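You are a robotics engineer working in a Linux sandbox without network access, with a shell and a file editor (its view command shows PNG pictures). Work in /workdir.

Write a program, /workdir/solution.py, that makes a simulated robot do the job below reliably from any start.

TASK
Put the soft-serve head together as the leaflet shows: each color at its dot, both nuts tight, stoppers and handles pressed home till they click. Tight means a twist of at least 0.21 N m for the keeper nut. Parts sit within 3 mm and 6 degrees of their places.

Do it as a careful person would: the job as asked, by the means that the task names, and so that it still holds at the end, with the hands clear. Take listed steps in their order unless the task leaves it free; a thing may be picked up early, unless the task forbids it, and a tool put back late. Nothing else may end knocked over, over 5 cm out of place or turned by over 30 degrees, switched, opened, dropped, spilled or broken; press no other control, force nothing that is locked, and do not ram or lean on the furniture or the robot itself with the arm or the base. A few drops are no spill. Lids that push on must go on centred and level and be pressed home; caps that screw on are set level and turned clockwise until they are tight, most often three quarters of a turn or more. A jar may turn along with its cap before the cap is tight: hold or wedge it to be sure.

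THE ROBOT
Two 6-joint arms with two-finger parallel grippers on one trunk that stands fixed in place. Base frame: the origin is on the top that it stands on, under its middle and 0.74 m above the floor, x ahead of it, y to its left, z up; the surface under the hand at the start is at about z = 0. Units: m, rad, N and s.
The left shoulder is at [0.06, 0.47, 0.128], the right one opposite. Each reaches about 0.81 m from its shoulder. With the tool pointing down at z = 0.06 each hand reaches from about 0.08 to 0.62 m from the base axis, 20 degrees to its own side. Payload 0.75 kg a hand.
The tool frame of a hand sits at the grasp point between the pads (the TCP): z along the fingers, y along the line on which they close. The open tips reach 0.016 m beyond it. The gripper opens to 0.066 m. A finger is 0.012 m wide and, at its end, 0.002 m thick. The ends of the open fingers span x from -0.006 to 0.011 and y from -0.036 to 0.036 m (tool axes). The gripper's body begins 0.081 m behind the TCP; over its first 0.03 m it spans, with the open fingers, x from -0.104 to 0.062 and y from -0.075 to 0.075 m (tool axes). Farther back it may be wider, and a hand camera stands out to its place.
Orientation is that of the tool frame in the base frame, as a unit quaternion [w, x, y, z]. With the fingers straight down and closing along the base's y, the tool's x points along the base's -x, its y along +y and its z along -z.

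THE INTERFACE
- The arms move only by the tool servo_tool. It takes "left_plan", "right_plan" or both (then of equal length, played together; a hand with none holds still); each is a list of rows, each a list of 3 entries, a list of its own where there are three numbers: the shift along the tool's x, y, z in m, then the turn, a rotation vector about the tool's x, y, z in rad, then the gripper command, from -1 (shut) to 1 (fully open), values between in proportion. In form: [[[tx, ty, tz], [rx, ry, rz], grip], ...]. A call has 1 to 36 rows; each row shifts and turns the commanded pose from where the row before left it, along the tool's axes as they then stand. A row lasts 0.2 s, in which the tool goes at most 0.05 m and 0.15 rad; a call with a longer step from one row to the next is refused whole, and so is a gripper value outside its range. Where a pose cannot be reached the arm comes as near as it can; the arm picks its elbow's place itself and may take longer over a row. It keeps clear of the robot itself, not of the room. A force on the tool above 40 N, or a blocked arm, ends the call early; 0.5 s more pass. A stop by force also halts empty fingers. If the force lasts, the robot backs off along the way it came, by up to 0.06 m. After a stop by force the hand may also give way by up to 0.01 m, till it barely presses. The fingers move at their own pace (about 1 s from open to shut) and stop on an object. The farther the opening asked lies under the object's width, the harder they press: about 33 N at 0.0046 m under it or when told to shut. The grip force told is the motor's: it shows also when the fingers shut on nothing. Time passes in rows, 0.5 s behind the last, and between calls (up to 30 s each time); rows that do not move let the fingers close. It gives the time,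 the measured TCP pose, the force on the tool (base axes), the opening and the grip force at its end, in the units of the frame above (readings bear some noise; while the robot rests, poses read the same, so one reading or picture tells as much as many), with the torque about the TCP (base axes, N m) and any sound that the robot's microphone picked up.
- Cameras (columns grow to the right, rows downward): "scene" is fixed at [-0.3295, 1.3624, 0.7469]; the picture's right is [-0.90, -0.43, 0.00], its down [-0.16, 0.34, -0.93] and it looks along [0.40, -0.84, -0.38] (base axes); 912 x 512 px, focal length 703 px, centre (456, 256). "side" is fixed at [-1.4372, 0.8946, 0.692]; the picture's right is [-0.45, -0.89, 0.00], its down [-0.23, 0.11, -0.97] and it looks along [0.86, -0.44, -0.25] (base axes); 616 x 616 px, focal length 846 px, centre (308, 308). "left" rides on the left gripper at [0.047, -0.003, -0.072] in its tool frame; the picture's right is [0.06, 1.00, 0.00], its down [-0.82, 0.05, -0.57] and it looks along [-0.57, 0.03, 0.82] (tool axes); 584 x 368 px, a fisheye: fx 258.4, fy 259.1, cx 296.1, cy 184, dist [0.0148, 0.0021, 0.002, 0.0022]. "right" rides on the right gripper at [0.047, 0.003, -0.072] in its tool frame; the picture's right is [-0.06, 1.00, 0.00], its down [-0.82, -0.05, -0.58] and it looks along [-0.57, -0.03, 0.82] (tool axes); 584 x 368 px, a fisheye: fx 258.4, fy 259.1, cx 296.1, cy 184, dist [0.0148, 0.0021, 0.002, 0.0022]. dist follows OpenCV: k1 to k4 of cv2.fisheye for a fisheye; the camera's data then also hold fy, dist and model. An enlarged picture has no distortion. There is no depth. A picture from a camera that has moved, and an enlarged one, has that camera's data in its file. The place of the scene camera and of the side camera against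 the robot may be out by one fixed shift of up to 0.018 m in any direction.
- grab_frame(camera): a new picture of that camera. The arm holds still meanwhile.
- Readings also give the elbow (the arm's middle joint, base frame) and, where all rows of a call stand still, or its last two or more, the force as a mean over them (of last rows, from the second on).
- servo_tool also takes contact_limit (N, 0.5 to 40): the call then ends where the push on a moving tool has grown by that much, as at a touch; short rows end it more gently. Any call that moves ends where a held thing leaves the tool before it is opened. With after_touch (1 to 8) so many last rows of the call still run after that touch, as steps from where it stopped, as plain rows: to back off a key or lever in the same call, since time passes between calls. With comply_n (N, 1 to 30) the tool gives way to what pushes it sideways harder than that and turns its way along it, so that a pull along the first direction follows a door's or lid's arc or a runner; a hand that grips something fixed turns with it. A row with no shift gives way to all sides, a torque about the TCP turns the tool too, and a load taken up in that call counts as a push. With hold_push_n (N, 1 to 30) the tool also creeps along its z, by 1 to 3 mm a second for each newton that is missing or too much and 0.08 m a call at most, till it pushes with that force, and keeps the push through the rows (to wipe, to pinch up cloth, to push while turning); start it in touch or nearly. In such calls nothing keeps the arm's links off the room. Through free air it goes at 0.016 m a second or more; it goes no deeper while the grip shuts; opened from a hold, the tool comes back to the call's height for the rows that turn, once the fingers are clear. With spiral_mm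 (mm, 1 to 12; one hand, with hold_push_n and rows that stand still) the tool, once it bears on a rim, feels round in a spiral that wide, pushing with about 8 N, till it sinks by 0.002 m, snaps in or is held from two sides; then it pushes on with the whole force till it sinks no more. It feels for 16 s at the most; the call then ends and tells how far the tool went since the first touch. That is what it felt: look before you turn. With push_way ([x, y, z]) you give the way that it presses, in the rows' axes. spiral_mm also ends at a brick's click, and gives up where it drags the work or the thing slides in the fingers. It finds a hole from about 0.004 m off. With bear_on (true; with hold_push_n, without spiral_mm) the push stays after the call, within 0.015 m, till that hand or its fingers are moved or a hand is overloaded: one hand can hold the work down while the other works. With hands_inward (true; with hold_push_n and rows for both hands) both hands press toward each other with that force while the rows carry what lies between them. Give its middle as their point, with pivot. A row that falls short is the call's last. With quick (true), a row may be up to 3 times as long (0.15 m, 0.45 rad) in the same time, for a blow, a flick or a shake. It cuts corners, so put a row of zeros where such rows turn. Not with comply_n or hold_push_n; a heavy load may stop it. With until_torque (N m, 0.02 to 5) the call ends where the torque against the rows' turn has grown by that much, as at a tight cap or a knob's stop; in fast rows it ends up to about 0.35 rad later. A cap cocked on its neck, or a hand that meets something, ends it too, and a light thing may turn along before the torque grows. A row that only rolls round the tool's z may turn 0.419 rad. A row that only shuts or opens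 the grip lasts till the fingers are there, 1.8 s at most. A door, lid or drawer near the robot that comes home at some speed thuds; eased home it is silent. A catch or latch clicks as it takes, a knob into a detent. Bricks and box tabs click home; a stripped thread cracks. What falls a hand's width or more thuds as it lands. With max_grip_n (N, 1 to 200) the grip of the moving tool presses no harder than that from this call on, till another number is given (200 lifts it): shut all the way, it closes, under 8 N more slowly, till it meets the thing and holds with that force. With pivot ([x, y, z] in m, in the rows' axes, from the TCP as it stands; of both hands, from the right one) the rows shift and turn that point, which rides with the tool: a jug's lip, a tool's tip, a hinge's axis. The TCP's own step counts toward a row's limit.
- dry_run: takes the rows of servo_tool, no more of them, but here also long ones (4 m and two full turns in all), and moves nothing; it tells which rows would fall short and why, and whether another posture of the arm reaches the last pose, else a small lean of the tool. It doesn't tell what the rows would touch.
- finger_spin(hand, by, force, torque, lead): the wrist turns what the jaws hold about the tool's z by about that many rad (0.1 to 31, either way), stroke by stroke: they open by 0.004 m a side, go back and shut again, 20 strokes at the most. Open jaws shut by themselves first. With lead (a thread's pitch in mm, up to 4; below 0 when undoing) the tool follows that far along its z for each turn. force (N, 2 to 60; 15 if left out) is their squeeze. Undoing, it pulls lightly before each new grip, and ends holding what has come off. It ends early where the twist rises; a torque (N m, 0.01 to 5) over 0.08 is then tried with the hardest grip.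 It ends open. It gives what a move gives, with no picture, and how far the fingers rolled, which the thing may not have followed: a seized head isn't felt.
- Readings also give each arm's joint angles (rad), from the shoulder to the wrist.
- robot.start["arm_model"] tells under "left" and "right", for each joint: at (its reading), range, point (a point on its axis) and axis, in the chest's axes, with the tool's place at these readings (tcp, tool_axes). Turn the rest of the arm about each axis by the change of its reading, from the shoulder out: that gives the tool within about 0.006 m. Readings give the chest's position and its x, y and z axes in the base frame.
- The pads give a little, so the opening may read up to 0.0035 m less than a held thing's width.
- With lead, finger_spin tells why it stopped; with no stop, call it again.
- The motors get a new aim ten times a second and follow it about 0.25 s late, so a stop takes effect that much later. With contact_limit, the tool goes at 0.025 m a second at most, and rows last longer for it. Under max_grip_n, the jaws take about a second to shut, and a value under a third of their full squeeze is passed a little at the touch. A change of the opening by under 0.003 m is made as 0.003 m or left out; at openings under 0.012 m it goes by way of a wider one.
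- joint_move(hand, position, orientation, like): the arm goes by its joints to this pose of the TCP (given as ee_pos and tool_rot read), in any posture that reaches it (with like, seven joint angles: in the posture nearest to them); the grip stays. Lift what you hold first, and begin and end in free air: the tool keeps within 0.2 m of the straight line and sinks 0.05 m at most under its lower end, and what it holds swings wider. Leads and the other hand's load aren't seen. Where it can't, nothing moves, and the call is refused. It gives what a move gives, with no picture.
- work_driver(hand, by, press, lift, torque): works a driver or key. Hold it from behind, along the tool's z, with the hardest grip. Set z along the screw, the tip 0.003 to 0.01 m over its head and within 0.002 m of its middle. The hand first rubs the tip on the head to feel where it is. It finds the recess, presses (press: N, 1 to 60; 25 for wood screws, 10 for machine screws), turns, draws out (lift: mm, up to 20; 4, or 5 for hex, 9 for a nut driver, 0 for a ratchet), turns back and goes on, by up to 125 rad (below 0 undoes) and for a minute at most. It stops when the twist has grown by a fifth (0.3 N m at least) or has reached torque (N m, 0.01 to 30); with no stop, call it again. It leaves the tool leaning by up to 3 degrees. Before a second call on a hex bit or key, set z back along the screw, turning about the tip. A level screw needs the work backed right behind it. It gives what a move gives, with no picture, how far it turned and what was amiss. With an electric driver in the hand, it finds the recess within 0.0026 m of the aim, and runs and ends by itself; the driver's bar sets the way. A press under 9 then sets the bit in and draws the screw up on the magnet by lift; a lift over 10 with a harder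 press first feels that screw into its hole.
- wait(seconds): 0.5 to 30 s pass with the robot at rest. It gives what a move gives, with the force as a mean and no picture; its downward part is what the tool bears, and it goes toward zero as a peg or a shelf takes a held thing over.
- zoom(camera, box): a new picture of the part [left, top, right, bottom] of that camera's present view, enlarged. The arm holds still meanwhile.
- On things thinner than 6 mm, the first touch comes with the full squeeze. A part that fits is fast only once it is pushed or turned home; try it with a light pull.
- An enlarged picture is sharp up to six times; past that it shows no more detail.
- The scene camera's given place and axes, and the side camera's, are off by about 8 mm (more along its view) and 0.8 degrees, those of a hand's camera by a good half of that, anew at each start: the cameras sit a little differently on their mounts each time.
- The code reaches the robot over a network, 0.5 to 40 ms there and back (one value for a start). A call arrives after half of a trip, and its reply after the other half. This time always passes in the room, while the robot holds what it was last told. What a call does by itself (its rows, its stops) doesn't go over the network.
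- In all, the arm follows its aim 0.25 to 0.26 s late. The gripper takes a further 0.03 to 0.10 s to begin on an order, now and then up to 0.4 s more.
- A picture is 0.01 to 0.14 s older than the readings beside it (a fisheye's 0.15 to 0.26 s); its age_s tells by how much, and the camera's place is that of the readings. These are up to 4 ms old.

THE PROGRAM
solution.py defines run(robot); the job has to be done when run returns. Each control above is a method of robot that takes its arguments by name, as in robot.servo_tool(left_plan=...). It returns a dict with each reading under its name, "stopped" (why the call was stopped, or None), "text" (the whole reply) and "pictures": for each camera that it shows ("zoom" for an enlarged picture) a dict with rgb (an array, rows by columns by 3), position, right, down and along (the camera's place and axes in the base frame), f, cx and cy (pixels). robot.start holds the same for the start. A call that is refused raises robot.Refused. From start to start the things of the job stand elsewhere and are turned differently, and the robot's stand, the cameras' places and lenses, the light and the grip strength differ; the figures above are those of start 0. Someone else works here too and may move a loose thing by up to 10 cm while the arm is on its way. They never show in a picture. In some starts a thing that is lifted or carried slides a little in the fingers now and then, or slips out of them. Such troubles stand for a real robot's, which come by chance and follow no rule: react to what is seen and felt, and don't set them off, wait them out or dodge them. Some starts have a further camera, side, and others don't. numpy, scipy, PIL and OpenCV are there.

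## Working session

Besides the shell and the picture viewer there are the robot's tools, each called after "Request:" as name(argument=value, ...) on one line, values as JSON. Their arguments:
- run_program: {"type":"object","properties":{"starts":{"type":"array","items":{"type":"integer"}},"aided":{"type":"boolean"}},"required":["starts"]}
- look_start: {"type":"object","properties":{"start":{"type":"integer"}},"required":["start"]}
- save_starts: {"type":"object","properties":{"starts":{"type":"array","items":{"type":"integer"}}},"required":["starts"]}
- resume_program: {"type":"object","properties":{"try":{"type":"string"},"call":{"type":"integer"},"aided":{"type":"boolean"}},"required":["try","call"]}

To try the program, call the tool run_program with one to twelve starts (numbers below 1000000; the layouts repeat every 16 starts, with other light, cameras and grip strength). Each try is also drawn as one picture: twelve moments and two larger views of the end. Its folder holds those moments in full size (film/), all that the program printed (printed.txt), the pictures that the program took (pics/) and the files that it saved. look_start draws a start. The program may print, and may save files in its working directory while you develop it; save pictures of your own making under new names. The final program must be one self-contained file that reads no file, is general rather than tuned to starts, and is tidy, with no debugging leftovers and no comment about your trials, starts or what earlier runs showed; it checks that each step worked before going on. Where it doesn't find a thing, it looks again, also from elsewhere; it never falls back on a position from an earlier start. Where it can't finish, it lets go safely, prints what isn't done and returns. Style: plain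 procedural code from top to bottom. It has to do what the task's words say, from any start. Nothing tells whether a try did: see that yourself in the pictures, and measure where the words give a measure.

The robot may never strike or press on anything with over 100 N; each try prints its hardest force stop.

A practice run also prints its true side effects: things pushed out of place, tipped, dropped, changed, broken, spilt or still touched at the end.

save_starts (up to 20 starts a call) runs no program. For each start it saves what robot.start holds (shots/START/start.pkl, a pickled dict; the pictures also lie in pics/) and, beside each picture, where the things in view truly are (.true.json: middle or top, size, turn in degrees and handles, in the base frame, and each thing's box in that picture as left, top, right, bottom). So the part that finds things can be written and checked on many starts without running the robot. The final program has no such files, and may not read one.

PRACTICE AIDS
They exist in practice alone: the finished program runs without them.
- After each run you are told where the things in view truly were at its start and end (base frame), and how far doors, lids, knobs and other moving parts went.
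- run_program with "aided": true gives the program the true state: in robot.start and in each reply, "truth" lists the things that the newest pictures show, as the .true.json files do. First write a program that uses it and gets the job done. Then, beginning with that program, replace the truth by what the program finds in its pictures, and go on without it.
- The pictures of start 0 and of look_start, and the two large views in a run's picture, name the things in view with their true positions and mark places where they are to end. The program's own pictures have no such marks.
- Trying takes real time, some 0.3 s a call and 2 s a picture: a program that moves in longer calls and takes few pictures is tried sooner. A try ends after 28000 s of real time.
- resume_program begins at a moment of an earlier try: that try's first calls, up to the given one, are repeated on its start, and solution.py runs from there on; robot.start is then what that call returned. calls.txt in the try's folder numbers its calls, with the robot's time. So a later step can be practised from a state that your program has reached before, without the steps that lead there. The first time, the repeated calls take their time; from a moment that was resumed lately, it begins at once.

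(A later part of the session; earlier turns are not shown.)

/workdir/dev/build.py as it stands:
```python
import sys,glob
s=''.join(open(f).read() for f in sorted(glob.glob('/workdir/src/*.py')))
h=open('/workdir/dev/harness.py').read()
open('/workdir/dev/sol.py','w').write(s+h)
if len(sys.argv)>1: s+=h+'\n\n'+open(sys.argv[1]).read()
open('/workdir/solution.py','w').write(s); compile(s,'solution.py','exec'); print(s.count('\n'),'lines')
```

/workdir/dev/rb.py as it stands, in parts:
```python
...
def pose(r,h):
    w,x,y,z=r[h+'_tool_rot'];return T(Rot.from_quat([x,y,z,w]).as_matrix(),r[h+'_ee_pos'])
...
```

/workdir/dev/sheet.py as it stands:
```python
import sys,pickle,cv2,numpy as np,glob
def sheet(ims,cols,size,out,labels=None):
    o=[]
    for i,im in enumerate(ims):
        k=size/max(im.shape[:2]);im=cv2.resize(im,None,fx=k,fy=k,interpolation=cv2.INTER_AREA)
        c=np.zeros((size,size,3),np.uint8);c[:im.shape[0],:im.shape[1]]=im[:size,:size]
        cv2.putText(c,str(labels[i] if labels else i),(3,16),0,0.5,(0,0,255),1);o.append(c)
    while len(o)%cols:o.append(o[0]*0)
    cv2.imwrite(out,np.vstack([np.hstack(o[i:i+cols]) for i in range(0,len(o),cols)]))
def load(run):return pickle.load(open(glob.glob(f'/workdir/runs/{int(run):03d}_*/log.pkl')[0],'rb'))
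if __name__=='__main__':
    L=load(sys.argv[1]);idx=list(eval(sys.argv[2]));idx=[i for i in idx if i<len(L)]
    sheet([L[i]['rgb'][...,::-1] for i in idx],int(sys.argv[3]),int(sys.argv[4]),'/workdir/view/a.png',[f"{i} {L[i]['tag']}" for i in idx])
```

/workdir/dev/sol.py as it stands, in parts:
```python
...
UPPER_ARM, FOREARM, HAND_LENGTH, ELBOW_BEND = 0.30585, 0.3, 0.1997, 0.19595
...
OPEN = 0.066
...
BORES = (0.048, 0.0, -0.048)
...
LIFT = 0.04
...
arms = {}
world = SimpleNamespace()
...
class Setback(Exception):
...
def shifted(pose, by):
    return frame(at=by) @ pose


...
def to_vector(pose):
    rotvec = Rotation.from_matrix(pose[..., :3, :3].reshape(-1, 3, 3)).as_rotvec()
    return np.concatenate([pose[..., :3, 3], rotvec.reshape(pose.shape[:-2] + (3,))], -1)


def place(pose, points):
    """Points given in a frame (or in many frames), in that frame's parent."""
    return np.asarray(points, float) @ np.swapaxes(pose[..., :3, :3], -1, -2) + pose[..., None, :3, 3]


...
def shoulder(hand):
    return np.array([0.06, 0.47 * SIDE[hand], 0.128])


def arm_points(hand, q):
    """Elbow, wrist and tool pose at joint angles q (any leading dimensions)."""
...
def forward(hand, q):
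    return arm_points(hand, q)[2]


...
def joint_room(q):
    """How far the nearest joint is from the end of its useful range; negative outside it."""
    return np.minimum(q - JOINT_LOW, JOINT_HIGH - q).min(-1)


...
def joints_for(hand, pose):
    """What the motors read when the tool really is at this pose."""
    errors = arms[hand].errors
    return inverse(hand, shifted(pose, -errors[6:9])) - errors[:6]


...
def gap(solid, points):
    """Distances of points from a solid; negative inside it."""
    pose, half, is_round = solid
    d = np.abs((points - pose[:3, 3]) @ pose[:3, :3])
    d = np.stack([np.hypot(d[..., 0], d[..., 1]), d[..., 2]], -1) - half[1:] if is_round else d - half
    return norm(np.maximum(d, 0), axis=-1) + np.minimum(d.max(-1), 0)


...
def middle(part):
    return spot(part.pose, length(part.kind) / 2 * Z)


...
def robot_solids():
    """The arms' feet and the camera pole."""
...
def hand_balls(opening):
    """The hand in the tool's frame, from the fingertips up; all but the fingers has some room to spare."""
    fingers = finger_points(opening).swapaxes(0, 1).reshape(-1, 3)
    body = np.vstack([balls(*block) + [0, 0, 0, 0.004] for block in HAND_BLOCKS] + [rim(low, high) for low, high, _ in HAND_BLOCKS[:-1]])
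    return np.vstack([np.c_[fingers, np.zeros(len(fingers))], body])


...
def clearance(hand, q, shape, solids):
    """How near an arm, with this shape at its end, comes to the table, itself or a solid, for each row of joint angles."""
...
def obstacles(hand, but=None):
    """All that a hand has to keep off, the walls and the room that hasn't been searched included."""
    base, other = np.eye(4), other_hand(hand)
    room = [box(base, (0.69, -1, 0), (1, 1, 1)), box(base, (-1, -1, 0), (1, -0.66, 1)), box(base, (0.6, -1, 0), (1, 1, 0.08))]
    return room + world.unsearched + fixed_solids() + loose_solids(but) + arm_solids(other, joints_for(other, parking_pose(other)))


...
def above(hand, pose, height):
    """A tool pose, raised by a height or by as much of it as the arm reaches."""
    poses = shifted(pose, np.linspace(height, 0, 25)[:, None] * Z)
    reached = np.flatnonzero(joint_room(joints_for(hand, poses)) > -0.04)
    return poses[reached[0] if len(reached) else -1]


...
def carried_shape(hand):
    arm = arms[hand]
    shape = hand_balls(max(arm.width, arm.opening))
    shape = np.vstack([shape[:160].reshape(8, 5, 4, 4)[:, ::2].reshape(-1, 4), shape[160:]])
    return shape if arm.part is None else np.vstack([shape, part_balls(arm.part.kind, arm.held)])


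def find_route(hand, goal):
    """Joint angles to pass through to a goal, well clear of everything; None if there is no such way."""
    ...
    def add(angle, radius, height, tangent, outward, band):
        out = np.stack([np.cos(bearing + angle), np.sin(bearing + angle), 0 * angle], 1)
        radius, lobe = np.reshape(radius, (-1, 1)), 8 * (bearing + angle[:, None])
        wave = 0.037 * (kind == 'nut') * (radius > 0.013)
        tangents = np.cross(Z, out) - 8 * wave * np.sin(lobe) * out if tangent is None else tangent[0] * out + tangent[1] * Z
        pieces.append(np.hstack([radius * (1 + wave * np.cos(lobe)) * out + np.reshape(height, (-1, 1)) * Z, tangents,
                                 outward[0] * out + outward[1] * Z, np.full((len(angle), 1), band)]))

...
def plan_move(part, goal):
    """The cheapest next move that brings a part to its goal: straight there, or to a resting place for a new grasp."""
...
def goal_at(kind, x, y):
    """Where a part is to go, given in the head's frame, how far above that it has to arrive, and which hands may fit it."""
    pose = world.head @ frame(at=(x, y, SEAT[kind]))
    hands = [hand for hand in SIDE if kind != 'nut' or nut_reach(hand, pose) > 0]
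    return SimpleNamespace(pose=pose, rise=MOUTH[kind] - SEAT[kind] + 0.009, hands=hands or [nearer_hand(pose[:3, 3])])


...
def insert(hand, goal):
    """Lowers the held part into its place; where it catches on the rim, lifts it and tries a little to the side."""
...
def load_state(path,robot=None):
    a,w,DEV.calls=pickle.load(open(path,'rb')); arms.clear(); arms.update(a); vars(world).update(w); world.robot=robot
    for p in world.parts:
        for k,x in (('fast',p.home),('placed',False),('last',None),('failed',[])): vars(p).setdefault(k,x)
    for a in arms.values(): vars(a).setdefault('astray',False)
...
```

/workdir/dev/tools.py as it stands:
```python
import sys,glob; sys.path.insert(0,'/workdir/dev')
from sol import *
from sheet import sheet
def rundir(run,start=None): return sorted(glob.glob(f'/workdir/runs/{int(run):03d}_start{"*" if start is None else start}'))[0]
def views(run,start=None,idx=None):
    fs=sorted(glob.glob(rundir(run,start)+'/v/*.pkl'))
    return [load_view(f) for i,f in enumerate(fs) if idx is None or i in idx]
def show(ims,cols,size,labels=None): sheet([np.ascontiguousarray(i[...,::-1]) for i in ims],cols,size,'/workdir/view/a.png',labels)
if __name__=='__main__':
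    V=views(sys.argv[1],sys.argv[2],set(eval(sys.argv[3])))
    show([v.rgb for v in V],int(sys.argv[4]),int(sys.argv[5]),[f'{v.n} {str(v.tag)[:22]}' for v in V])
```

```bash
cd /workdir && sed -n '112,140p' runs/023_start49/log.txt | cut -c1-230; echo; sed -n '138,165p' runs/023_start60/log.txt | cut -c1-200; echo; sed -n '238,256p' runs/023_start48/log.txt | cut -c1-230; echo; sed -n '30,44p' runs/023_start63/log.txt | cut -c1-200
```

```text
   lower 4 [-0.5 -0.2 -0.1] [  4.   3. -11.] [-0.8  1.7  0.5]
   grip 0.0107 0.012
   hold 91 1.14 foot [-0.6 -0.1  0.4] axis [ 0.2 -0.  -0.1] 0.0107 T[ 4.3 -1.5 -1.5] tilt 1/1
   carry 0.04 [-0.86  0.07  1.72 -0.01  1.11  0.06]
   hold 92 0.94 foot [-0.  -0.1 -0. ] axis [ 0.   0.1 -0. ] 0.0107 T[ 4.5 -1.3 -0.4] tilt 2/1
   lower 8 [0.5 0.9 0.1] [ 0. -2.  1.] [-2.2  1.7 -1.3]
   sink 62.1/-1.3 59.7/0.5 57.1/1.3 54.0/1.7 47.4/1.7 44.5/1.1 39.9/1.4 36.6/1.1 33.2/-0.4 30.2/1.0 26.0/1.9 22.1/0.7 18.0/1.6 14.1/1.3 10.2/2.3 6.3/1.0 1.1/1.2 -0.9/6.6 [-0.1 -0.4 -0.9]
   check valve [93] 0.53 [ 1. -2. -3.] T[ 5.4 -3.1 -3. ] tilt 0/0
-- checkpoint 5 after robot call 406
===== spring coil left ang -15 lean 15 cost 1.1 pick 0.7 end 0.4 at [452.  64.  15.] rest None call 312 t=618 cpu=113 real=825
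!! spring coil no free way for the arm call 406
===== spring coil left ang 45 lean 45 cost 1.5 pick 1.0 end 0.5 at [452.  64.  15.] rest None call 314 t=626 cpu=118 real=839
   [call 409 t=634.0] left hand out of reach, approached as far as the arm can: row 16 (row 16: joint 2 at its end (1 is at the shoulder); short by 0.01 m and 0.052 rad)
!! spring coil the arm fell short call 409
===== spring coil left ang 15 lean 15 cost 1.6 pick 1.5 end 0.1 at [452.  64.  15.] rest None call 317 t=636 cpu=122 real=850
!! spring coil no free way for the arm call 412
===== spring coil left ang 25 lean 25 cost 2.9 pick 2.7 end 0.2 at [452.  64.  15.] rest None call 320 t=645 cpu=135 real=871
!! spring coil no free way for the arm call 414
===== spring coil left ang -15 lean 15 cost 3.1 pick 2.7 end 0.4 at [452.  64.  15.] rest None call 322 t=660 cpu=149 real=896
!! spring coil no free way for the arm call 416
===== spring coil left ang 45 lean 45 cost 3.5 pick 3.0 end 0.5 at [452.  64.  15.] rest None call 324 t=675 cpu=162 real=921
   last look 94 0.45 [  4.8   5.    0.    3.3 -62.8 280.7] T[12.9  5.6 -0.4] tilt 3/0
   lower 5 [-0.1 -0.3  0.4] [1. 1. 1.] [ 3.1 -2.1  0.3]
   grip 0.0192 0.022
   hold 95 0.61 foot [-8.6  0.1  8.6] axis [ 1.6 -0.8 -1.7] 0.0192 T[ 3.8 -0.5 -0.3] tilt 1/2
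   carry 0.6 [-1.23  0.19  1.85  0.94  0.77 -1.45]
!! spring coil no free way for the arm call 429
   carry 0.31 [0.09 0.31 2.11 0.06 1.5  0.08]
   hold 96 0.62 foot [0. 0. 0.] axis [0. 0. 0.] 0.0192 T[ 4.  -1.7  1. ] tilt 90/89

===== bar metal right ang 20 lean 25 cost 3.2 pick 2.3 end 0.8 at [244. -38.  18.] rest None call 353 t=715 cpu=109 real=897
   last look 98 0.75 [ 0.   0.5 -1.2  7.  14.2  2.4] T[-2.2  0.  -1.2] tilt 0/0
   lower 6 [ 0.7  0.8 -1.1] [ 5. -1.  1.] [-1.7 -1.1  0.3]
   grip 0.03 0.031039999999999998
   hold 99 0.82 foot [-0.4 -0.2  0.2] axis [ 1.2 -0.1 -0.4] 0.03 T[-2.7 -0.2 -1.4] tilt 1/1
   carry inf [ 0.93  0.09  1.77  0.01  0.89 -0.64]
!! bar metal the part cannot be put there as it is held call 464
   carry 0.84 [ 1.23  0.34  1.88 -0.34  0.61  0.07]
   hold 100 0.87 foot [-0.1 -0.1  0.1] axis [-0.   0.3 -0.1] 0.03 T[-1.8 -0.2 -0.8] tilt 1/1
   lower 2 [-1.6  0.2  0.6] [0. 2. 3.] [1.1 0.  0.6]
   sink 6.6/0.6 5.9/-0.7 4.3/0.6 2.1/1.9 1.9/5.0 1.8/7.6 [-0.3  0.1  1.8]
examine bar metal 0.79 [ 0.243  -0.0391  0.0138 -0.0088 -0.0258 -0.1278] False
===== bar metal right ang 10 lean 19 cost 2.7 pick 1.9 end 0.7 at [243. -39.  18.] rest None call 379 t=758 cpu=112 real=934
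   last look 103 0.82 [ 0.1  0.3 -1.3  4.8 21.1 -1.2] T[-1.9 -0.8 -1.3] tilt 0/0
   lower 3 [-0.4  0.2 -1.8] [-5. -5.  5.] [-0.1  0.   1.2]
   grip 0.03 0.031039999999999998
   hold 104 0.72 foot [-0.1 -0.1 -0.8] axis [ 0.7 -2.5  0.7] 0.03 T[-2.6 -0.4 -1. ] tilt 3/1
   carry inf [ 1.01  0.16  1.67 -0.19  1.04 -0.47]
!! bar metal the part cannot be put there as it is held call 491
   carry 0.72 [ 1.29  0.42  1.74 -0.42  0.85  0.14]
   hold 105 0.78 foot [ 0.1  0.1 -0.2] axis [-0.  -0.6  0.2] 0.03 T[-3.  -0.4 -0.1] tilt 1/3
   lower 3 [ 0.6 -0.2 -0.4] [-1. -3. -3.] [ 0.1  0.1 -0.3]
   sink 5.6/-0.3 4.7/1.0 3.8/-0.1 3.6/7.0 [0.8 0.5 3.6]
examine bar metal 0.81 [ 0.2437 -0.0384  0.0135 -0.0082 -0.0178 -0.1212] False
===== bar metal right ang 10 lean 19 cost 2.9 pick 2.2 end 0.7 at [244. -38.  18.] rest None call 400 t=792 cpu=115 real=965
   last look 108 0.83 [ 0.4  0.3 -1.   4.2 14.7  1.2] T[-2.  -1.1 -1. ] tilt 0/0
   lower 5 [ 0.7 -0.6 -4.7] [-0. -2. -2.] [ 0.   1.2 -0.4]
   grip 0.03 0.031039999999999998

   lower 5 [ 0.3 -0.2 -0.2] [-2. -5. -1.] [0.1 0.9 0.2]
   sink 15.3/0.2 12.8/0.7 9.4/0.3 7.8/1.6 3.5/0.5 0.5/1.9 0.5/1.8 0.7/3.8 0.6/4.8 0.7/5.3 0.5/7.2 [0.8 0.7 0.5]
   [call 814 t=1374.2] heard: snap
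   press -0.0/0.0/7,2 0.3/0.2/12,1 0.4/0.2/14,1 0.5/0.3/18,2 1.0/0.5/18,1 True
   check handle [143] 0.29 [ 1.  1. -3.] T[ 4.4  1.3 -3. ] tilt 0/0
-- checkpoint 12 after robot call 818
===== handle blue right ang 60 lean 27 cost 1.8 pick 1.1 end 0.8 at [ 337. -457.   12.] rest None call 674 t=1378 cpu=217 real=1594
   last look 144 0.93 [-0.6 -0.4 -0.6 -5.1  0.3 -3.9] T[ 5.5 -0.1 -0.8] tilt 87/87
   [call 821 t=1387.1] right hand out of reach, approached as far as the arm can: row 4 (row 4: the arm would meet the robot's body; short by 0.003 m and 0.0 rad)
   lower 9 [ 0.5 -0.8 16.4] [ 3. -3. -1.] [0.1 0.4 3.5]
   grip 0.0359 0.026
!! handle blue the part was not gripped call 831
candidates handle [0.83, 0.4, 0.0, 0.0, 0.0, 0.0]
examine handle blue 0.95 [ 0.3683 -0.4666  0.0101 -2.0031  0.3056  2.1051] False
===== handle blue right ang -90 lean 3 cost 1.9 pick 0.2 end inf at [ 336. -457.   12.] rest [ 0.35 -0.48  0.01] call 694 t=1423 cpu=235 real=1635
   last look 150 0.94 [ 0.  -0.9 -1.  11.9 -0.9  9.1] T[ 5.5 -0.5 -0.6] tilt 87/87
   lower 4 [-0.8 -0.1  0.1] [1. 2. 2.] [0.3 0.2 1.7]
   grip 0.024 0.026
   hold 151 0.99 foot [-0.8  0.8 -0.4] axis [-0.  -1.   1.5] 0.024 T[ 5.7 -0.2 -1.4] tilt 88/86

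examine spring coil 0.75 [ 0.1783  0.114   0.0003 -0.0066 -0.0594  1.1718] False
dots [[1.0, 0.0, 0.0], [0.0, 1.0, 0.0], [0.0, 0.0, 1.0]]
-- checkpoint 0 after robot call 130
===== stopper red right ang 52 lean 38 cost 2.7 pick 1.7 end 1.0 at [ 347. -173.   17.] rest None call 69 t=244 cpu=70 real=442
   last look 61 0.89 [ 1.4 -0.9  0.3  5.7  6.5  5.9] T[2.2 0.2 0.2] tilt 90/90
   lower 2 [1.1 1.5 5.9] [ 10.   2. -15.] [ 0.   0.2 11.6]
   grip 0.0281 0.018
!! stopper red the part was not gripped call 136
candidates stopper [0.82, 0.08, 0.07, 0.01, 0.0, 0.0]
examine stopper red 0.81 [ 0.3562 -0.1553  0.0167  1.3765  1.0869 -1.3775] False
===== stopper red right ang 90 lean 0 cost 3.3 pick 0.5 end inf at [ 352. -175.   17.] rest [ 0.09 -0.22  0.01] call 81 t=291 cpu=88 real=529
   last look 67 0.82 [-0.   0.  -0.6 -8.7 -5.1 -3.9] T[ 2.6  0.2 -0.4] tilt 89/90
   lower 4 [-0.1 -0.8  0.1] [-1. -1.  1.] [-0.2  0.6  1.8]
   grip 0.0162 0.018
   hold 68 0.86 foot [-0.2  0.1 -0.3] axis [ 0.  -0.3  0.9] 0.0162 T[2.7 0.1 0.2] tilt 89/89
```

```bash
cd /workdir && cat dev/harness.py; cat dev/ksim.py | head -80; cat src/30_camera.py | head -110
```

```text
# ======== DEV HARNESS ========
import sys, pickle, time, os, traceback
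np.set_printoptions(precision=4, suppress=True, linewidth=200)
DEV = SimpleNamespace(n=0, truth=None, t0=time.time(), tag='', calls=0)
def log(*a):
    with open('log.txt','a') as f: f.write(' '.join(str(x) for x in a)+'\n')
def extra(r):
    skip=('time_s','ee_pos','tool_rot','contact_force','wrist_torque','width','gripper_force','joint angles','elbow','chest','joints allow','mean force','head pan','stops so far')
    return ' | '.join(l for l in r['text'].split('\n') if not any(k in l.split(':')[0] for k in skip))
class Proxy:
    def __init__(s, robot): s._r=robot; s.start=robot.start; s.Refused=robot.Refused; DEV.truth=robot.start.get('truth')
    def __getattr__(s, name):
        def call(**kw):
            r=getattr(s._r,name)(**kw)
            if r.get('truth'): DEV.truth=r['truth']
            DEV.all+=1; DEV.time=r.get('time_s',DEV.time)
            if name not in('zoom','grab_frame','dry_run'):
                DEV.calls+=1
                e=extra(r)
                if e or r['stopped']: log(f"   [call {DEV.all} t={r['time_s']}] {e}"[:300])
            return r
        return call
_snap=snap
def snap(hand, box=WIDE):
    v=_snap(hand,box); os.makedirs('v',exist_ok=True); v.n=DEV.n; DEV.n+=1
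    d={k:x for k,x in vars(v).items() if k not in('smooth','rgb')}
    d.update(png=cv2.imencode('.jpg',v.rgb[...,::-1],[cv2.IMWRITE_JPEG_QUALITY,98,cv2.IMWRITE_JPEG_SAMPLING_FACTOR,cv2.IMWRITE_JPEG_SAMPLING_FACTOR_444])[1],truth=DEV.truth,tag=DEV.tag,call=DEV.calls,tool=tool(hand),head=world.head,held=getattr(arms[hand],'held',None))
    pickle.dump(d,open(f'v/{v.n:04d}.pkl','wb')); return v
def save_state(name='state'):
    pickle.dump((arms,{k:v for k,v in vars(world).items() if k not in('robot',)},DEV.calls),open(name+'.pkl','wb'))
def load_state(path,robot=None):
    a,w,DEV.calls=pickle.load(open(path,'rb')); arms.clear(); arms.update(a); vars(world).update(w); world.robot=robot
    for p in world.parts:
        for k,x in (('fast',p.home),('placed',False),('last',None),('failed',[])): vars(p).setdefault(k,x)
    for a in arms.values(): vars(a).setdefault('astray',False)
def load_view(path):
    d=pickle.load(open(path,'rb')); v=SimpleNamespace(**d); v.rgb=np.ascontiguousarray(cv2.imdecode(v.png,1)[...,::-1]); v.smooth=cv2.GaussianBlur(v.rgb.astype(np.float32),(0,0),0.8); return v
def _draw(v,kind,pose):
    im=v.rgb.copy()
    P=helix() if kind=='spring' else bar_outline(v,pose)[0] if kind=='bar' else head_outline(v,pose)[0] if kind=='head' else round_outline(kind,eye_in(v,pose))[0]
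    for p in project(v,place(pose,P)): cv2.circle(im,tuple(np.round(np.clip(p,-999,9999)*8).astype(int).tolist()),12,(255,0,255),-1,cv2.LINE_AA,3)
    os.makedirs('d',exist_ok=True); cv2.imwrite(f'd/{v.n:04d}_{kind}.jpg',im[...,::-1])
DEV.draw=_draw
def truth(word,near=None):
    c=[t for t in (DEV.truth or []) if word in t['name']]
    if near is not None: c=sorted(c,key=lambda t:norm(np.array(t['centre'])-near))[:1]
    return [(t['name'],t['centre'],t.get('tilt')) for t in c]
_WORD={'stopper':'stopper','valve':'draw valve','spring':'spring','bar':'keeper bar','nut':'nut','handle':'draw handle'}
def _err(part,pose):
    c=spot(pose,length(part.kind)/2*Z); T=[t for t in (DEV.truth or []) if _WORD[part.kind] in t['name']]
    if not T: return 'T-'
    t=min(T,key=lambda t:norm(np.array(t['centre'])-c))
    return f"T{((c-np.array(t['centre']))*1000).round(1)} tilt {np.degrees(np.arccos(np.clip(pose[2,2],-1,1))):.0f}/{t.get('tilt')}"
DEV.err=_err
def _plan(part,m):
    g=m.grasp; a=np.degrees(np.arctan2(-g.pose[2,0],-g.pose[2,2])) if abs(g.pose[2,1])<.5 else 999
    log(f'===== {part.kind} {part.colour} {m.hand} ang {a:.0f} lean {np.degrees(np.arccos(-m.tool[2,2])):.0f} cost {m.cost:.1f} pick {m.pick:.1f} end {m.end:.1f} at',(middle(part)*1000).round(),'rest',None if m.rest is None else m.rest[:3,3].round(2),'call',DEV.calls,f't={DEV.time:.0f} cpu={time.process_time():.0f} real={time.time()-DEV.t0:.0f}')
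DEV.plan=_plan; DEV.time=0; DEV.all=0
def _look(hand,tag):
    a=arms[hand]; P=tool(hand)@a.held; v=snap_at(hand,extent(a.part.kind,P),.02); DEV.draw(v,a.part.kind,P); log('  ',tag,v.n,DEV.err(a.part,P))
DEV.look=_look
def _checkpoint():
    k=sum(p.home for p in world.parts); save_state(f'state{k}'); log(f'-- checkpoint {k} after robot call {DEV.all}')
DEV.checkpoint=_checkpoint
DEV.survey=False
def _probe(tag):
    def f(part,goal):
        if not DEV.survey: return
        keep=dict(vars(part)); DEV.tag=(tag,part.kind,part.colour,goal.pose); log('  probe',tag)
        try: look_at_goal(part,goal)
        except Setback as e: log('  probe failed',e)
        vars(part).update(keep); DEV.tag=''
    return f
DEV.before=_probe('empty'); DEV.after=_probe('full')
DEV.rec=[]
_play=play
def play(hand,poses,**o):
    try: return _play(hand,poses,**o)
    finally:
        a=arms[hand]; DEV.rec.append((hand,inverse(hand,a.command),a.q,a.force,a.torque,sys._getframe(2).f_code.co_name,a.astray,DEV.all,a.width))
if 'run' in globals():
    _run=run
    def run(robot):
        try: _run(Proxy(robot))
        except Exception: log(traceback.format_exc()); print('CRASH')
        log('END',[p.kind for p in world.parts if not p.home],f't={DEV.time:.0f} cpu={time.process_time():.0f} real={time.time()-DEV.t0:.0f}'); save_state(); pickle.dump(DEV.rec,open('rec.pkl','wb'))
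"""Kinematic run of the job from a saved state: tests planner, routes and looking places.  usage: ksim.py "[(run,start),..]" """
import sys; sys.path.insert(0,'/workdir/dev')
import sol; from sol import *
from tools import rundir
import os
out=[]; worst=[1,'']
def play(hand,poses,**o):
    a=arms[hand]; q=inverse(hand,np.array(poses)); a.command=a.read=poses[-1]; a.q=q[-1]; a.force=np.zeros(3)
    f=sys._getframe(2).f_code.co_name
    if joint_room(q).min()<-.07: out.append(f'[room {f} {joint_room(q).min():.2f}]')
    a.width=a.opening if a.opening>0 else G['w']
    if f in('travel','move_freely'):
        c=clearance(hand,q+a.errors[:6],carried_shape(hand),obstacles(hand,a.part)).min()
        if c<worst[0]: worst[:]=[c,f]
    return True
G={}; order=['stopper','valve','spring','bar','nut','handle']
sol.play=play; sol.log=lambda *a: out.append(' '.join(map(str,a))) if a[0]=='!!' else None
sol.snap_at=lambda *a: SimpleNamespace(n=0,camera=camera(a[0])); sol.DEV.draw=lambda *a:None; sol.DEV.view=SimpleNamespace(n=0)
sol.refit=lambda hand,part:(2,part.pose); sol.measure_hold=lambda h:None
def examine(part,near):
    sol.close_ups(nearer_hand(near if near.ndim==1 else near[:3,3]),around(near,part.kind) if near.ndim==1 else place(near,[[0,y,.01] for y in STUDS]),part); part.pose=G['rest']; return True
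sol.examine=examine
def fast(hand,goal=None): arms[hand].part.fast=True
sol.press_home=fast; sol.tighten=fast
def seen_at(views,part,goal): part.pose=goal.pose; part.placed=True; return True
sol.seen_at=seen_at
_sink=sol.sink; sol.sink=lambda hand,pose,*a: _sink(hand,shifted(pose,.007*Z),*a)+.007 if arms[hand].part.kind=='nut' and pose[2,3]>.1 else _sink(hand,pose,*a)
FLIP=len(sys.argv)>2
def plan(part,m):
    G['w']=m.grasp.width; G['pose']=part.pose; G['rest']=m.rest; g=m.grasp
    a=np.degrees(np.arctan2(-g.pose[2,0],-g.pose[2,2])) if abs(g.pose[2,1])<.5 else 999
    out.append(f'{m.hand[0]}{a:.0f}/{np.degrees(np.arccos(-m.tool[2,2])):.0f}:{m.cost:.1f}'+('' if m.rest is None else f'>({m.rest[0,3]:.2f},{m.rest[1,3]:.2f}{",up" if m.rest[2,2]>.9 else ""})'))
sol.find_again=lambda part,goal:setattr(part,'pose',G['pose']); sol.DEV.plan=plan; sol.DEV.survey=True; sol.DEV.after=lambda *a:None
def before(part,goal):
    try: keep=dict(vars(part)); look_at_goal(part,goal); vars(part).update(keep)
    except Setback: out.append('[no look]')
sol.DEV.before=before
for run,s in eval(sys.argv[1]):
    d=rundir(run,s); load_state(d+('/state0.pkl' if os.path.exists(d+'/state0.pkl') else '/state.pkl'),SimpleNamespace(Refused=KeyError)); world.unsearched=[]
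    for a in arms.values(): a.command=a.read
    bar=[p for p in world.parts if p.kind=='bar'][0]; world.fixtures['rest']=rest_solids(bar.pose)
    if FLIP:
        for p in world.parts:
            if p.kind=='nut' and p.pose[2,2]>.9 and p.pose[2,3]<.003: p.pose=p.pose@frame(about(X,np.pi),.02*Z)
    print('==',s,to_vector(world.head)[[0,1,5]].round(3),[p.kind for p in world.parts if p.pose is None]); last=None; t0=time.process_time(); worst[0]=1
    for kind,colour,(x,y) in list_steps(['brown','blue','yellow']):
        if not any(p.kind==kind and p.colour==colour and not p.home and p.pose is not None for p in world.parts): continue
        if order.index(kind)<4 and os.environ.get('LATE'):
            p=[p for p in world.parts if p.kind==kind and p.colour==colour and not p.home][0]; p.pose=goal_at(kind,x,y).pose; p.home=True; continue
        out.append(kind[:3].upper() if kind!=last else '|'); last=kind
        try: carry_out(kind,colour,x,y)
        except Setback as e:
            out.append('FAIL'); [setattr(a,'part',None) for a in arms.values()]
    print('  ',' '.join(out)[:420],f'cpu {time.process_time()-t0:.0f} clear {worst[0]*1000:.0f}',flush=True); out.clear()


# ---------------------------------------------------------------- pictures

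def camera_mount(hand, errors=None):
    errors = arms[hand].errors if errors is None else errors
    return arms[hand].mount @ from_vector(errors[9:15])


def camera(hand):
    return tool(hand) @ camera_mount(hand)


def camera_of(view):
    return true_pose(view.hand, view.q) @ camera_mount(view.hand)


def snap(hand, box=WIDE):
    """An undistorted picture of a part of a hand camera's view."""
    picture = world.robot.zoom(camera=hand, box=[float(edge) for edge in box])['pictures']['zoom']
    view = SimpleNamespace(hand=hand, q=arms[hand].q, width=arms[hand].width, rgb=picture['rgb'], f=picture['f'],
                           centre=np.array([picture['cx'], picture['cy']]) - 0.5)
    view.smooth = cv2.GaussianBlur(view.rgb.astype(np.float32), (0, 0), 0.8)
    view.camera = camera_of(view)
    return view


def snap_at(hand, points, margin):
    """An enlarged picture that holds these points and a margin (in m) around them."""
    lens = arms[hand].lens
    local = place(inv(camera(hand)), points)
    off_axis = np.arccos(unit(local)[:, 2:])
    pixels = np.array([lens['cx'], lens['cy']]) + lens['f'] * off_axis * unit(local[:, :2])
    pad = max(margin * lens['f'] / norm(local, axis=1).min(), 30)
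    size = np.array(lens['rgb'].shape[1::-1])
    low, high = np.clip(pixels.min(0) - pad, 0, size - 40), np.clip(pixels.max(0) + pad, 40, size)
    return snap(hand, [*low, *high])


def project(view, points, camera=None):
    camera = view.camera if camera is None else camera
    local = (points - camera[:3, 3]) @ camera[:3, :3]
    return view.centre + view.f * local[..., :2] / np.maximum(local[..., 2:], 1e-3)


def pixels_per_mm(view, point):
    return view.f / (1000 * max((point - view.camera[:3, 3]) @ view.camera[:3, 2], 0.03))


def rays(view, pixels):
    local = (np.asarray(pixels, float) - view.centre) / view.f
    return unit(np.concatenate([local, np.ones_like(local[..., :1])], -1)) @ view.camera[:3, :3].T


def on_level(view, pixels, height):
    way = rays(view, pixels)
    return view.camera[:3, 3] + way * (height - view.camera[2, 3]) / np.minimum(way[..., 2:], -1e-3)


def sample(image, pixels, outside=np.nan):
    """Interpolated values of a float image at a two-dimensional array of pixels."""
    pixels = np.clip(pixels, -9, 9999).astype(np.float32)
    return cv2.remap(image, pixels[..., 0], pixels[..., 1], cv2.INTER_LINEAR, borderValue=(outside,) * 3)


def edge_pixels(view, pose, points, tangents, outward):
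    """Where a thing's edge points show in a picture, and the outward normals there."""
    pixels, ahead, beyond = project(view, place(pose, [points, points + 1e-4 * tangents, points + 1e-4 * outward]))
    normals = unit(ahead - pixels)[:, ::-1] * [1, -1]
    return pixels, normals * np.where(((beyond - pixels) * normals).sum(1, keepdims=True) < 0, -1, 1)


def find_edges(view, pixels, normals, reach, signed):
    """The strongest edge within reach of each pixel along its normal; signed edges go from bright to dark."""
    steps = np.arange(-reach - 1.5, reach + 1.6, 0.5)
    profile = sample(view.smooth, pixels[:, None] + steps[:, None] * normals[:, None])
    change = np.nan_to_num(profile[:, :-4] - profile[:, 4:])
    strength = change.mean(2) if signed else norm(change, axis=2) / np.sqrt(3)
    best, each = strength[:, 1:-1].argmax(1) + 1, np.arange(len(pixels))
    before, peak, after = (strength[each, best + k] for k in (-1, 0, 1))
    offset = steps[2:-2][best] + 0.25 * np.clip((before - after) / (before - 2 * peak + after - 1e-6), -2, 2)
    return pixels + offset[:, None] * normals, (peak > 7) & (peak >= before) & (peak >= after)


def fit_outline(views, outline, pose, spread, reaches, signed=False):
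    """Moves a pose till its outline lies on the pictures' edges. Also gives the share of points that found an edge.

    outline(view, pose) gives points, tangents and outward normals in the thing's own frame, and spread is how far
    each of the six coordinates may be off. Every picture but the last may be out by a fraction of a millimetre.
    """
    slack = [0.5 * pixels_per_mm(view, pose[:3, 3]) for view in views[:-1]] + [1e-3]
    start, pull = pose, 1 / np.square(np.r_[spread, np.repeat(slack, 2)])
    step = np.zeros(len(pull))
    for reach in reaches:
        found, count = [], 0
        for k, view in enumerate(views):
            points, tangents, outward = outline(view, pose)
            pixels, normals = edge_pixels(view, pose, points, tangents, outward)
            keep = np.all((pixels > 2) & (pixels < len(view.rgb) - 3), axis=1)
            if keep.any():
                edges, good = find_edges(view, pixels[keep] + step[6 + 2 * k:8 + 2 * k], normals[keep], reach, signed)
                found.append((k, points[keep][good], edges[good], normals[keep][good]))
                count += keep.sum()

        def misses(step):
            moved = start @ from_vector(step[:6])
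            return np.concatenate([np.zeros(0)] + [
                ((project(views[k], place(moved, points)) + step[6 + 2 * k:8 + 2 * k] - edges) * normals).sum(1)
                for k, points, edges, normals in found])
```

```bash
cd /workdir && cat > dev/rec.py <<'E'
import sys,pickle; sys.path.insert(0,'/workdir/dev')
import sol; from sol import *
from tools import rundir
d=rundir(int(sys.argv[1]),int(sys.argv[2])); a,b=int(sys.argv[3]),int(sys.argv[4])
for h,c,q,f,t,fn,ast,n,w in pickle.load(open(d+'/rec.pkl','rb')):
    if a<=n<=b: print(n,h[0],fn[:10],'cmd',(forward(h,c)[:3,3]*1000).round(1),'is',(forward(h,q)[:3,3]*1000).round(1),'q',q.round(2),'dq',(c-q).round(2),'F',f.round(0),int(ast))
E
python3 dev/rec.py 23 48 819 832; echo;  python3 dev/rec.py 23 49 404 416; grep -E "^(409|821|822|823)\b" runs/023_start49/calls.txt runs/023_start48/calls.txt | cut -c1-250
```

```text
819 r move_freel cmd [ 305.1 -452.6   59.9] is [ 302.7 -451.9   57.4] q [ 0.29 -0.4   2.65 -0.49  0.59 -2.19] dq [-0.01 -0.01 -0.    0.   -0.01 -0.01] F [ 2.  1. -0.] 0
821 r lower_onto cmd [ 307.8 -454.9   33.8] is [ 306.3 -454.4   37.9] q [ 0.27 -0.33  2.69 -0.6   0.48 -2.07] dq [-0.    0.02  0.01 -0.04 -0.03  0.05] F [0. 1. 1.] 1
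822 r lower_onto cmd [ 306.5 -454.5   24.1] is [ 306.6 -454.7   36.5] q [ 0.28 -0.32  2.69 -0.61  0.47 -2.06] dq [ 0.    0.05  0.02 -0.1  -0.05  0.11] F [0. 2. 2.] 1
823 r lower_onto cmd [ 304.3 -453.3   15. ] is [ 306.3 -454.8   36.2] q [ 0.27 -0.32  2.69 -0.61  0.47 -2.06] dq [ 0.01  0.08  0.03 -0.16 -0.08  0.19] F [0. 0. 2.] 1
824 r lower_onto cmd [ 301.6 -451.5    6. ] is [ 306.1 -454.8   36. ] q [ 0.28 -0.32  2.69 -0.62  0.47 -2.06] dq [ 0.02  0.12  0.04 -0.22 -0.11  0.26] F [-1.  0.  2.] 1
825 r lower_onto cmd [ 298.3 -449.3   -3.1] is [ 305.8 -454.8   36. ] q [ 0.28 -0.32  2.69 -0.62  0.47 -2.06] dq [ 0.02  0.16  0.06 -0.29 -0.15  0.33] F [ 1. -0.  2.] 1
826 r lower_onto cmd [ 294.2 -446.7  -12.4] is [ 305.7 -454.9   35.9] q [ 0.27 -0.32  2.69 -0.61  0.47 -2.06] dq [ 0.03  0.19  0.07 -0.35 -0.18  0.41] F [ 1. -0.  2.] 1
827 r lower_onto cmd [ 289.1 -443.3  -21.6] is [ 305.7 -454.9   35.8] q [ 0.27 -0.32  2.69 -0.61  0.47 -2.06] dq [ 0.03  0.23  0.08 -0.42 -0.21  0.48] F [ 0. -1.  2.] 1
828 r lower_onto cmd [ 282.9 -439.8  -30.9] is [ 305.7 -454.9   35.7] q [ 0.27 -0.32  2.69 -0.61  0.47 -2.06] dq [ 0.04  0.26  0.09 -0.49 -0.24  0.56] F [0. 0. 3.] 1
829 r lower_onto cmd [ 275.5 -436.1  -40. ] is [ 305.6 -454.9   35.7] q [ 0.27 -0.32  2.69 -0.61  0.47 -2.06] dq [ 0.05  0.3   0.1  -0.55 -0.27  0.63] F [0. 0. 3.] 1
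830 r lower_onto cmd [ 267.  -432.3  -49.1] is [ 305.7 -454.9   35.7] q [ 0.27 -0.32  2.69 -0.61  0.47 -2.06] dq [ 0.05  0.34  0.12 -0.62 -0.3   0.71] F [1. 1. 4.] 1
831 r lower_onto cmd [ 257.1 -428.6  -57.8] is [ 305.7 -454.9   35.7] q [ 0.27 -0.32  2.69 -0.61  0.47 -2.06] dq [ 0.06  0.37  0.13 -0.69 -0.34  0.79] F [0. 0. 4.] 1
832 r free_hands cmd [ 257.1 -428.6  -57.8] is [ 305.9 -455.3   36. ] q [ 0.28 -0.32  2.69 -0.62  0.47 -2.05] dq [ 0.06  0.37  0.13 -0.68 -0.34  0.78] F [ 1. -0.  2.] 1

404 l let_go cmd [326.6 148.8 166.9] is [333.5 149.7 161.9] q [-0.86  0.07  1.72 -0.    1.1   0.06] dq [-0.02 -0.02  0.01  0.01 -0.   -0.02] F [ 0. -0.  2.] 0
405 l rise cmd [326.3 149.3 245.7] is [333.5 150.3 228.5] q [-0.86  0.06  1.51 -0.    1.36  0.06] dq [-0.02 -0.04 -0.01  0.01  0.01 -0.02] F [ 0. -1. -2.] 0
407 l free_hands cmd [326.3 149.3 245.7] is [333.5 150.2 231. ] q [-0.86  0.06  1.5  -0.    1.36  0.06] dq [-0.02 -0.03 -0.    0.    0.   -0.02] F [ 1. -1. -1.] 0
408 l rise cmd [325.2 150.7 295.7] is [331.9 152.1 287. ] q [-0.86  0.06  1.32 -0.    1.53  0.06] dq [-0.02 -0.02 -0.    0.    0.   -0.02] F [-2.  3. -2.] 0
409 l move_freel cmd [452.9  69.1  64.9] is [473.7 108.3  76.2] q [-0.47  1.2   0.27 -0.81  1.98  1.63] dq [-0.08 -0.18  0.38  0.05 -0.28  0.25] F [-3.  2.  2.] 1
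410 l free_hands cmd [452.9  69.1  64.9] is [473.8 108.2  75.8] q [-0.47  1.2   0.28 -0.81  1.98  1.64] dq [-0.08 -0.18  0.38  0.05 -0.27  0.24] F [-1.  0.  0.] 1
411 l rise cmd [452.9  69.1  64.9] is [474.  108.1  75.9] q [-0.47  1.19  0.29 -0.81  1.97  1.64] dq [-0.08 -0.18  0.36  0.05 -0.26  0.23] F [-3.  1.  0.] 1
413 l free_hands cmd [467.1 111.7  78.6] is [464.9 113.4  57.2] q [-0.47  1.19  0.38 -0.8   1.97  1.64] dq [ 0.   -0.04  0.   -0.01 -0.    0.  ] F [ 4. -2. -1.] 0
414 l rise cmd [467.  111.7  80.6] is [464.8 113.4  57.5] q [-0.47  1.18  0.39 -0.8   1.97  1.65] dq [ 0.   -0.03 -0.02 -0.01  0.01 -0.01] F [ 3. -2. -1.] 0
415 l free_hands cmd [467.  111.7  80.6] is [464.8 113.4  61.3] q [-0.47  1.17  0.4  -0.8   1.97  1.65] dq [ 0.   -0.02 -0.02 -0.01  0.01 -0.01] F [ 2. -1. -1.] 0
416 l rise cmd [466.5 112.1  93. ] is [464.9 113.2  71.4] q [-0.47  1.19  0.33 -0.82  2.    1.6 ] dq [ 0.   -0.04 -0.01 -0.    0.    0.  ] F [ 1. -0. -2.] 0
runs/023_start49/calls.txt:409 634.0 s servo_tool
runs/023_start49/calls.txt:821 1383.7 s zoom
runs/023_start49/calls.txt:822 1386.4 s servo_tool
runs/023_start49/calls.txt:823 1386.4 s zoom
runs/023_start48/calls.txt:409 706.2 s servo_tool
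runs/023_start48/calls.txt:821 1387.1 s servo_tool
runs/023_start48/calls.txt:822 1389.0 s servo_tool
runs/023_start48/calls.txt:823 1391.0 s servo_tool
```

```bash
cd /workdir/dev && python3 build.py ../exp/full.py >/dev/null 2>&1 || (cd .. && python3 dev/build.py exp/full.py); cat > t1.py <<'E'
import sys,pickle; sys.path.insert(0,'/workdir/dev')
import sol; from sol import *
from tools import rundir
st=pickle.load(open('/workdir/shots/0/start.pkl','rb'))
print([ (j['range'],j['at']) for j in (st['arm_model']['left']['joints'] if 'joints' in st['arm_model']['left'] else [])] or st['arm_model']['left'])
load_state(rundir(23,49)+'/state5.pkl')
print({k:[to_vector(s[0])[:3].round(3) for s in v[:1]] for k,v in world.fixtures.items()}, to_vector(world.head))
goal=goal_at('spring',0,BORES[-1]); part=min((p for p in world.parts if p.kind=='spring'),key=lambda p:norm(middle(p)-goal.pose[:3,3]))
for k in range(4):
    m=plan_move(part,goal); h=m.hand; arms[h].opening=min(m.grasp.width+.022,OPEN)
    q=joints_for(h,above(h,m.tool,LIFT)); sh=carried_shape(h); so=obstacles(h)
    print(m.cost,q.round(2),'clear by height',[int(1000*clearance(h,joints_for(h,shifted(m.tool,z*Z))[None]+arms[h].errors[:6],sh,so)[0]) for z in np.arange(0,.2,.02)], [round(float(joint_room(joints_for(h,shifted(m.tool,z*Z)))),2) for z in np.arange(0,.2,.04)])
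    c=[clearance(h,q[None]+arms[h].errors[:6],sh,[s])[0] for s in so]; k=np.argmin(c); print('  nearest',so[k][0][:3,3].round(3),so[k][1],min(c))
    t=time.time(); r=find_route(h,q); print('  route',None if r is None else np.round(r,2).tolist(),time.time()-t)
    part.failed.append((h,m.tool))
E
python3 t1.py
```

```text
{'at': [1.05505, 0.35151, 0.0, 0.82013, 0.00017, 1.98566, 1.04894], 'range': [[-3.05433, 3.05433], [-1.81514, 1.22173], [0.0, 0.0], [0.03491, 3.10669], [-3.05433, 3.05433], [-1.8326, 2.19911], [-3.05433, 3.05433]], 'point': [[0.06, 0.47, -0.048], [0.06, 0.47, 0.0], [0.06, 0.47, 0.0], [0.1385, 0.3315, 0.2612], [0.2294, 0.1712, 0.3389], [0.2748, 0.091, 0.3778], [0.274, 0.0925, 0.273]], 'axis': [[0.0, 0.0, -1.0], [0.8699, 0.4932, 0.0], [0.0, 0.0, 0.0], [0.8699, 0.4932, 0.0], [-0.4544, 0.8016, -0.3886], [0.87, 0.4931, -0.0002], [0.008, -0.0136, 0.9999]], 'slides': [False, False, False, False, False, False, False], 'tcp': [0.2733, 0.0938, 0.1781], 'tool_axes': [[-1.0, 0.0053, 0.0072], [0.0054, 0.9999, 0.0135], [-0.0072, 0.0136, -0.9999]]}
{'leaflet': [array([0.662, 0.03 , 0.123])], 'left': [array([0.394, 0.342, 0.004])], 'right': [array([ 0.388, -0.216,  0.004])], 'rest': [array([0.196, 0.074, 0.007])]} [ 0.3332  0.0989  0.      0.      0.     -0.0037]
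1.1428564685212135 [-0.71  1.03  0.45 -0.25  1.79 -1.1 ] clear by height [2, 5, 9, 14, 14, 15, 28, 43, 58, 65] [0.12, 0.07, -0.18, -0.18, -0.18]
  nearest [0.407 0.099 0.056] [0.008  0.096  0.0405] 0.009301443149903126
  route None 2.0716443061828613
1.504239574887062 [-0.55  1.02  0.65 -0.76  1.7   1.87] clear by height [5, 10, 12, 12, 12, 21, 35, 50, 66, 74] [0.09, 0.13, 0.14, -0.18, -0.18]
  nearest [0.407 0.099 0.056] [0.008  0.096  0.0405] 0.012843045616536496
  route None 2.129129648208618
1.5686138452366682 [-0.71  1.01  0.47 -0.25  1.78  2.03] clear by height [1, 6, 11, 15, 16, 19, 32, 47, 62, 67] [0.14, 0.09, -0.18, -0.18, -0.18]
  nearest [0.407 0.099 0.056] [0.008  0.096  0.0405] 0.011149877941463885
  route [[-0.87, 0.13, 1.1, -0.0, 1.69, 0.05], [-0.94, 0.52, 0.38, 0.78, 1.76, 0.85], [-0.61, 0.74, 0.38, -0.32, 2.12, 1.96], [-0.71, 1.01, 0.47, -0.25, 1.78, 2.03]] 1.7756710052490234
2.8924484733376037 [-0.65  1.04  0.46 -0.43  1.8   1.89] clear by height [2, 11, 14, 16, 15, 20, 33, 48, 63, 65] [0.12, 0.08, -0.18, -0.18, -0.18]
  nearest [0.407 0.099 0.056] [0.008  0.096  0.0405] 0.014598418912907498
  route None 3.1730406284332275
```

```bash
cd /workdir/dev && cat > t2.py <<'E'
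import sys,pickle,glob; sys.path.insert(0,'/workdir/dev')
import sol; from sol import *
from tools import rundir
load_state(rundir(23,48)+'/state12.pkl')
def own(h,q,w=.04):
    sh=hand_balls(w); elbow,wrist,P=arm_points(h,q); pts=place(P,sh[:,:3]); r=sh[:,3]
    up=elbow-shoulder(h); out=pts-shoulder(h); o=norm(out-up*np.clip(out@up/UPPER_ARM**2,0,1)[:,None],axis=-1)-.05-r
    base=np.min([gap(s,pts)-r for s in robot_solids()[2:]],0); pole=np.min([gap(s,pts)-r for s in robot_solids()[:2]],0)
    return o.min(),base.min(),pole.min(),sh[o.argmin()],sh[base.argmin()]
print(own('right',np.array([0.28,-0.32,2.69,-0.61,0.47,-2.06])))
R=[]
for d in glob.glob('/workdir/runs/02[23]_*'):
    rec=pickle.load(open(d+'/rec.pkl','rb'))
    for h,c,q,f,t,fn,ast,n,*_ in rec[::2]:
        if q[2]>2.2 or np.hypot(*forward(h,q)[:2,3])<.25: R.append((*own(h,q)[:3],q[2],int(ast),d[-11:],n))
for k in range(3):
    R.sort(key=lambda r:r[k]); seen=set()
    for r in R:
        if r[5] not in seen and len(seen)<5: seen.add(r[5]); print(k,np.round(r[:4],3),r[4:])
E
python3 t2.py; grep -h "out of reach" ../runs/02[123]_*/log.txt | grep -o "(row.*" | sed 's/[0-9.]\+/N/g' | sort | uniq -c
```

```text
(np.float64(0.0381700837161568), np.float64(0.015742963476656872), np.float64(0.35146905536740425), array([-0.106,  0.01 , -0.142,  0.022]), array([-0.106,  0.01 , -0.142,  0.022]))
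0 [0.03  0.008 0.315 2.715] (0, '023_start63', 557)
0 [0.036 0.014 0.353 2.691] (1, '022_start32', 902)
0 [0.037 0.014 0.352 2.694] (1, '023_start48', 826)
0 [0.048 0.014 0.327 2.619] (0, '022_start43', 740)
0 [0.049 0.03  0.338 2.439] (0, '022_start37', 111)
1 [0.03  0.008 0.314 2.738] (0, '023_start63', 561)
1 [0.036 0.014 0.353 2.691] (1, '022_start32', 902)
1 [0.048 0.014 0.327 2.619] (0, '022_start43', 740)
1 [0.037 0.014 0.352 2.65 ] (0, '023_start48', 819)
1 [0.049 0.025 0.223 2.571] (0, '022_start41', 707)
2 [ 0.206  0.189 -0.009  1.118] (0, '022_start38', 677)
2 [ 0.206  0.249 -0.006  1.801] (0, '022_start35', 589)
2 [ 0.206  0.255 -0.001  1.399] (0, '022_start46', 575)
2 [0.206 0.226 0.002 1.771] (0, '022_start43', 1116)
2 [0.193 0.232 0.003 1.514] (0, '023_start57', 249)
      5 (row N: joint N at its end (N is at the shoulder); short by N m and N rad)
      2 (row N: the arm would meet the robot's body; short by N m and N rad)
```

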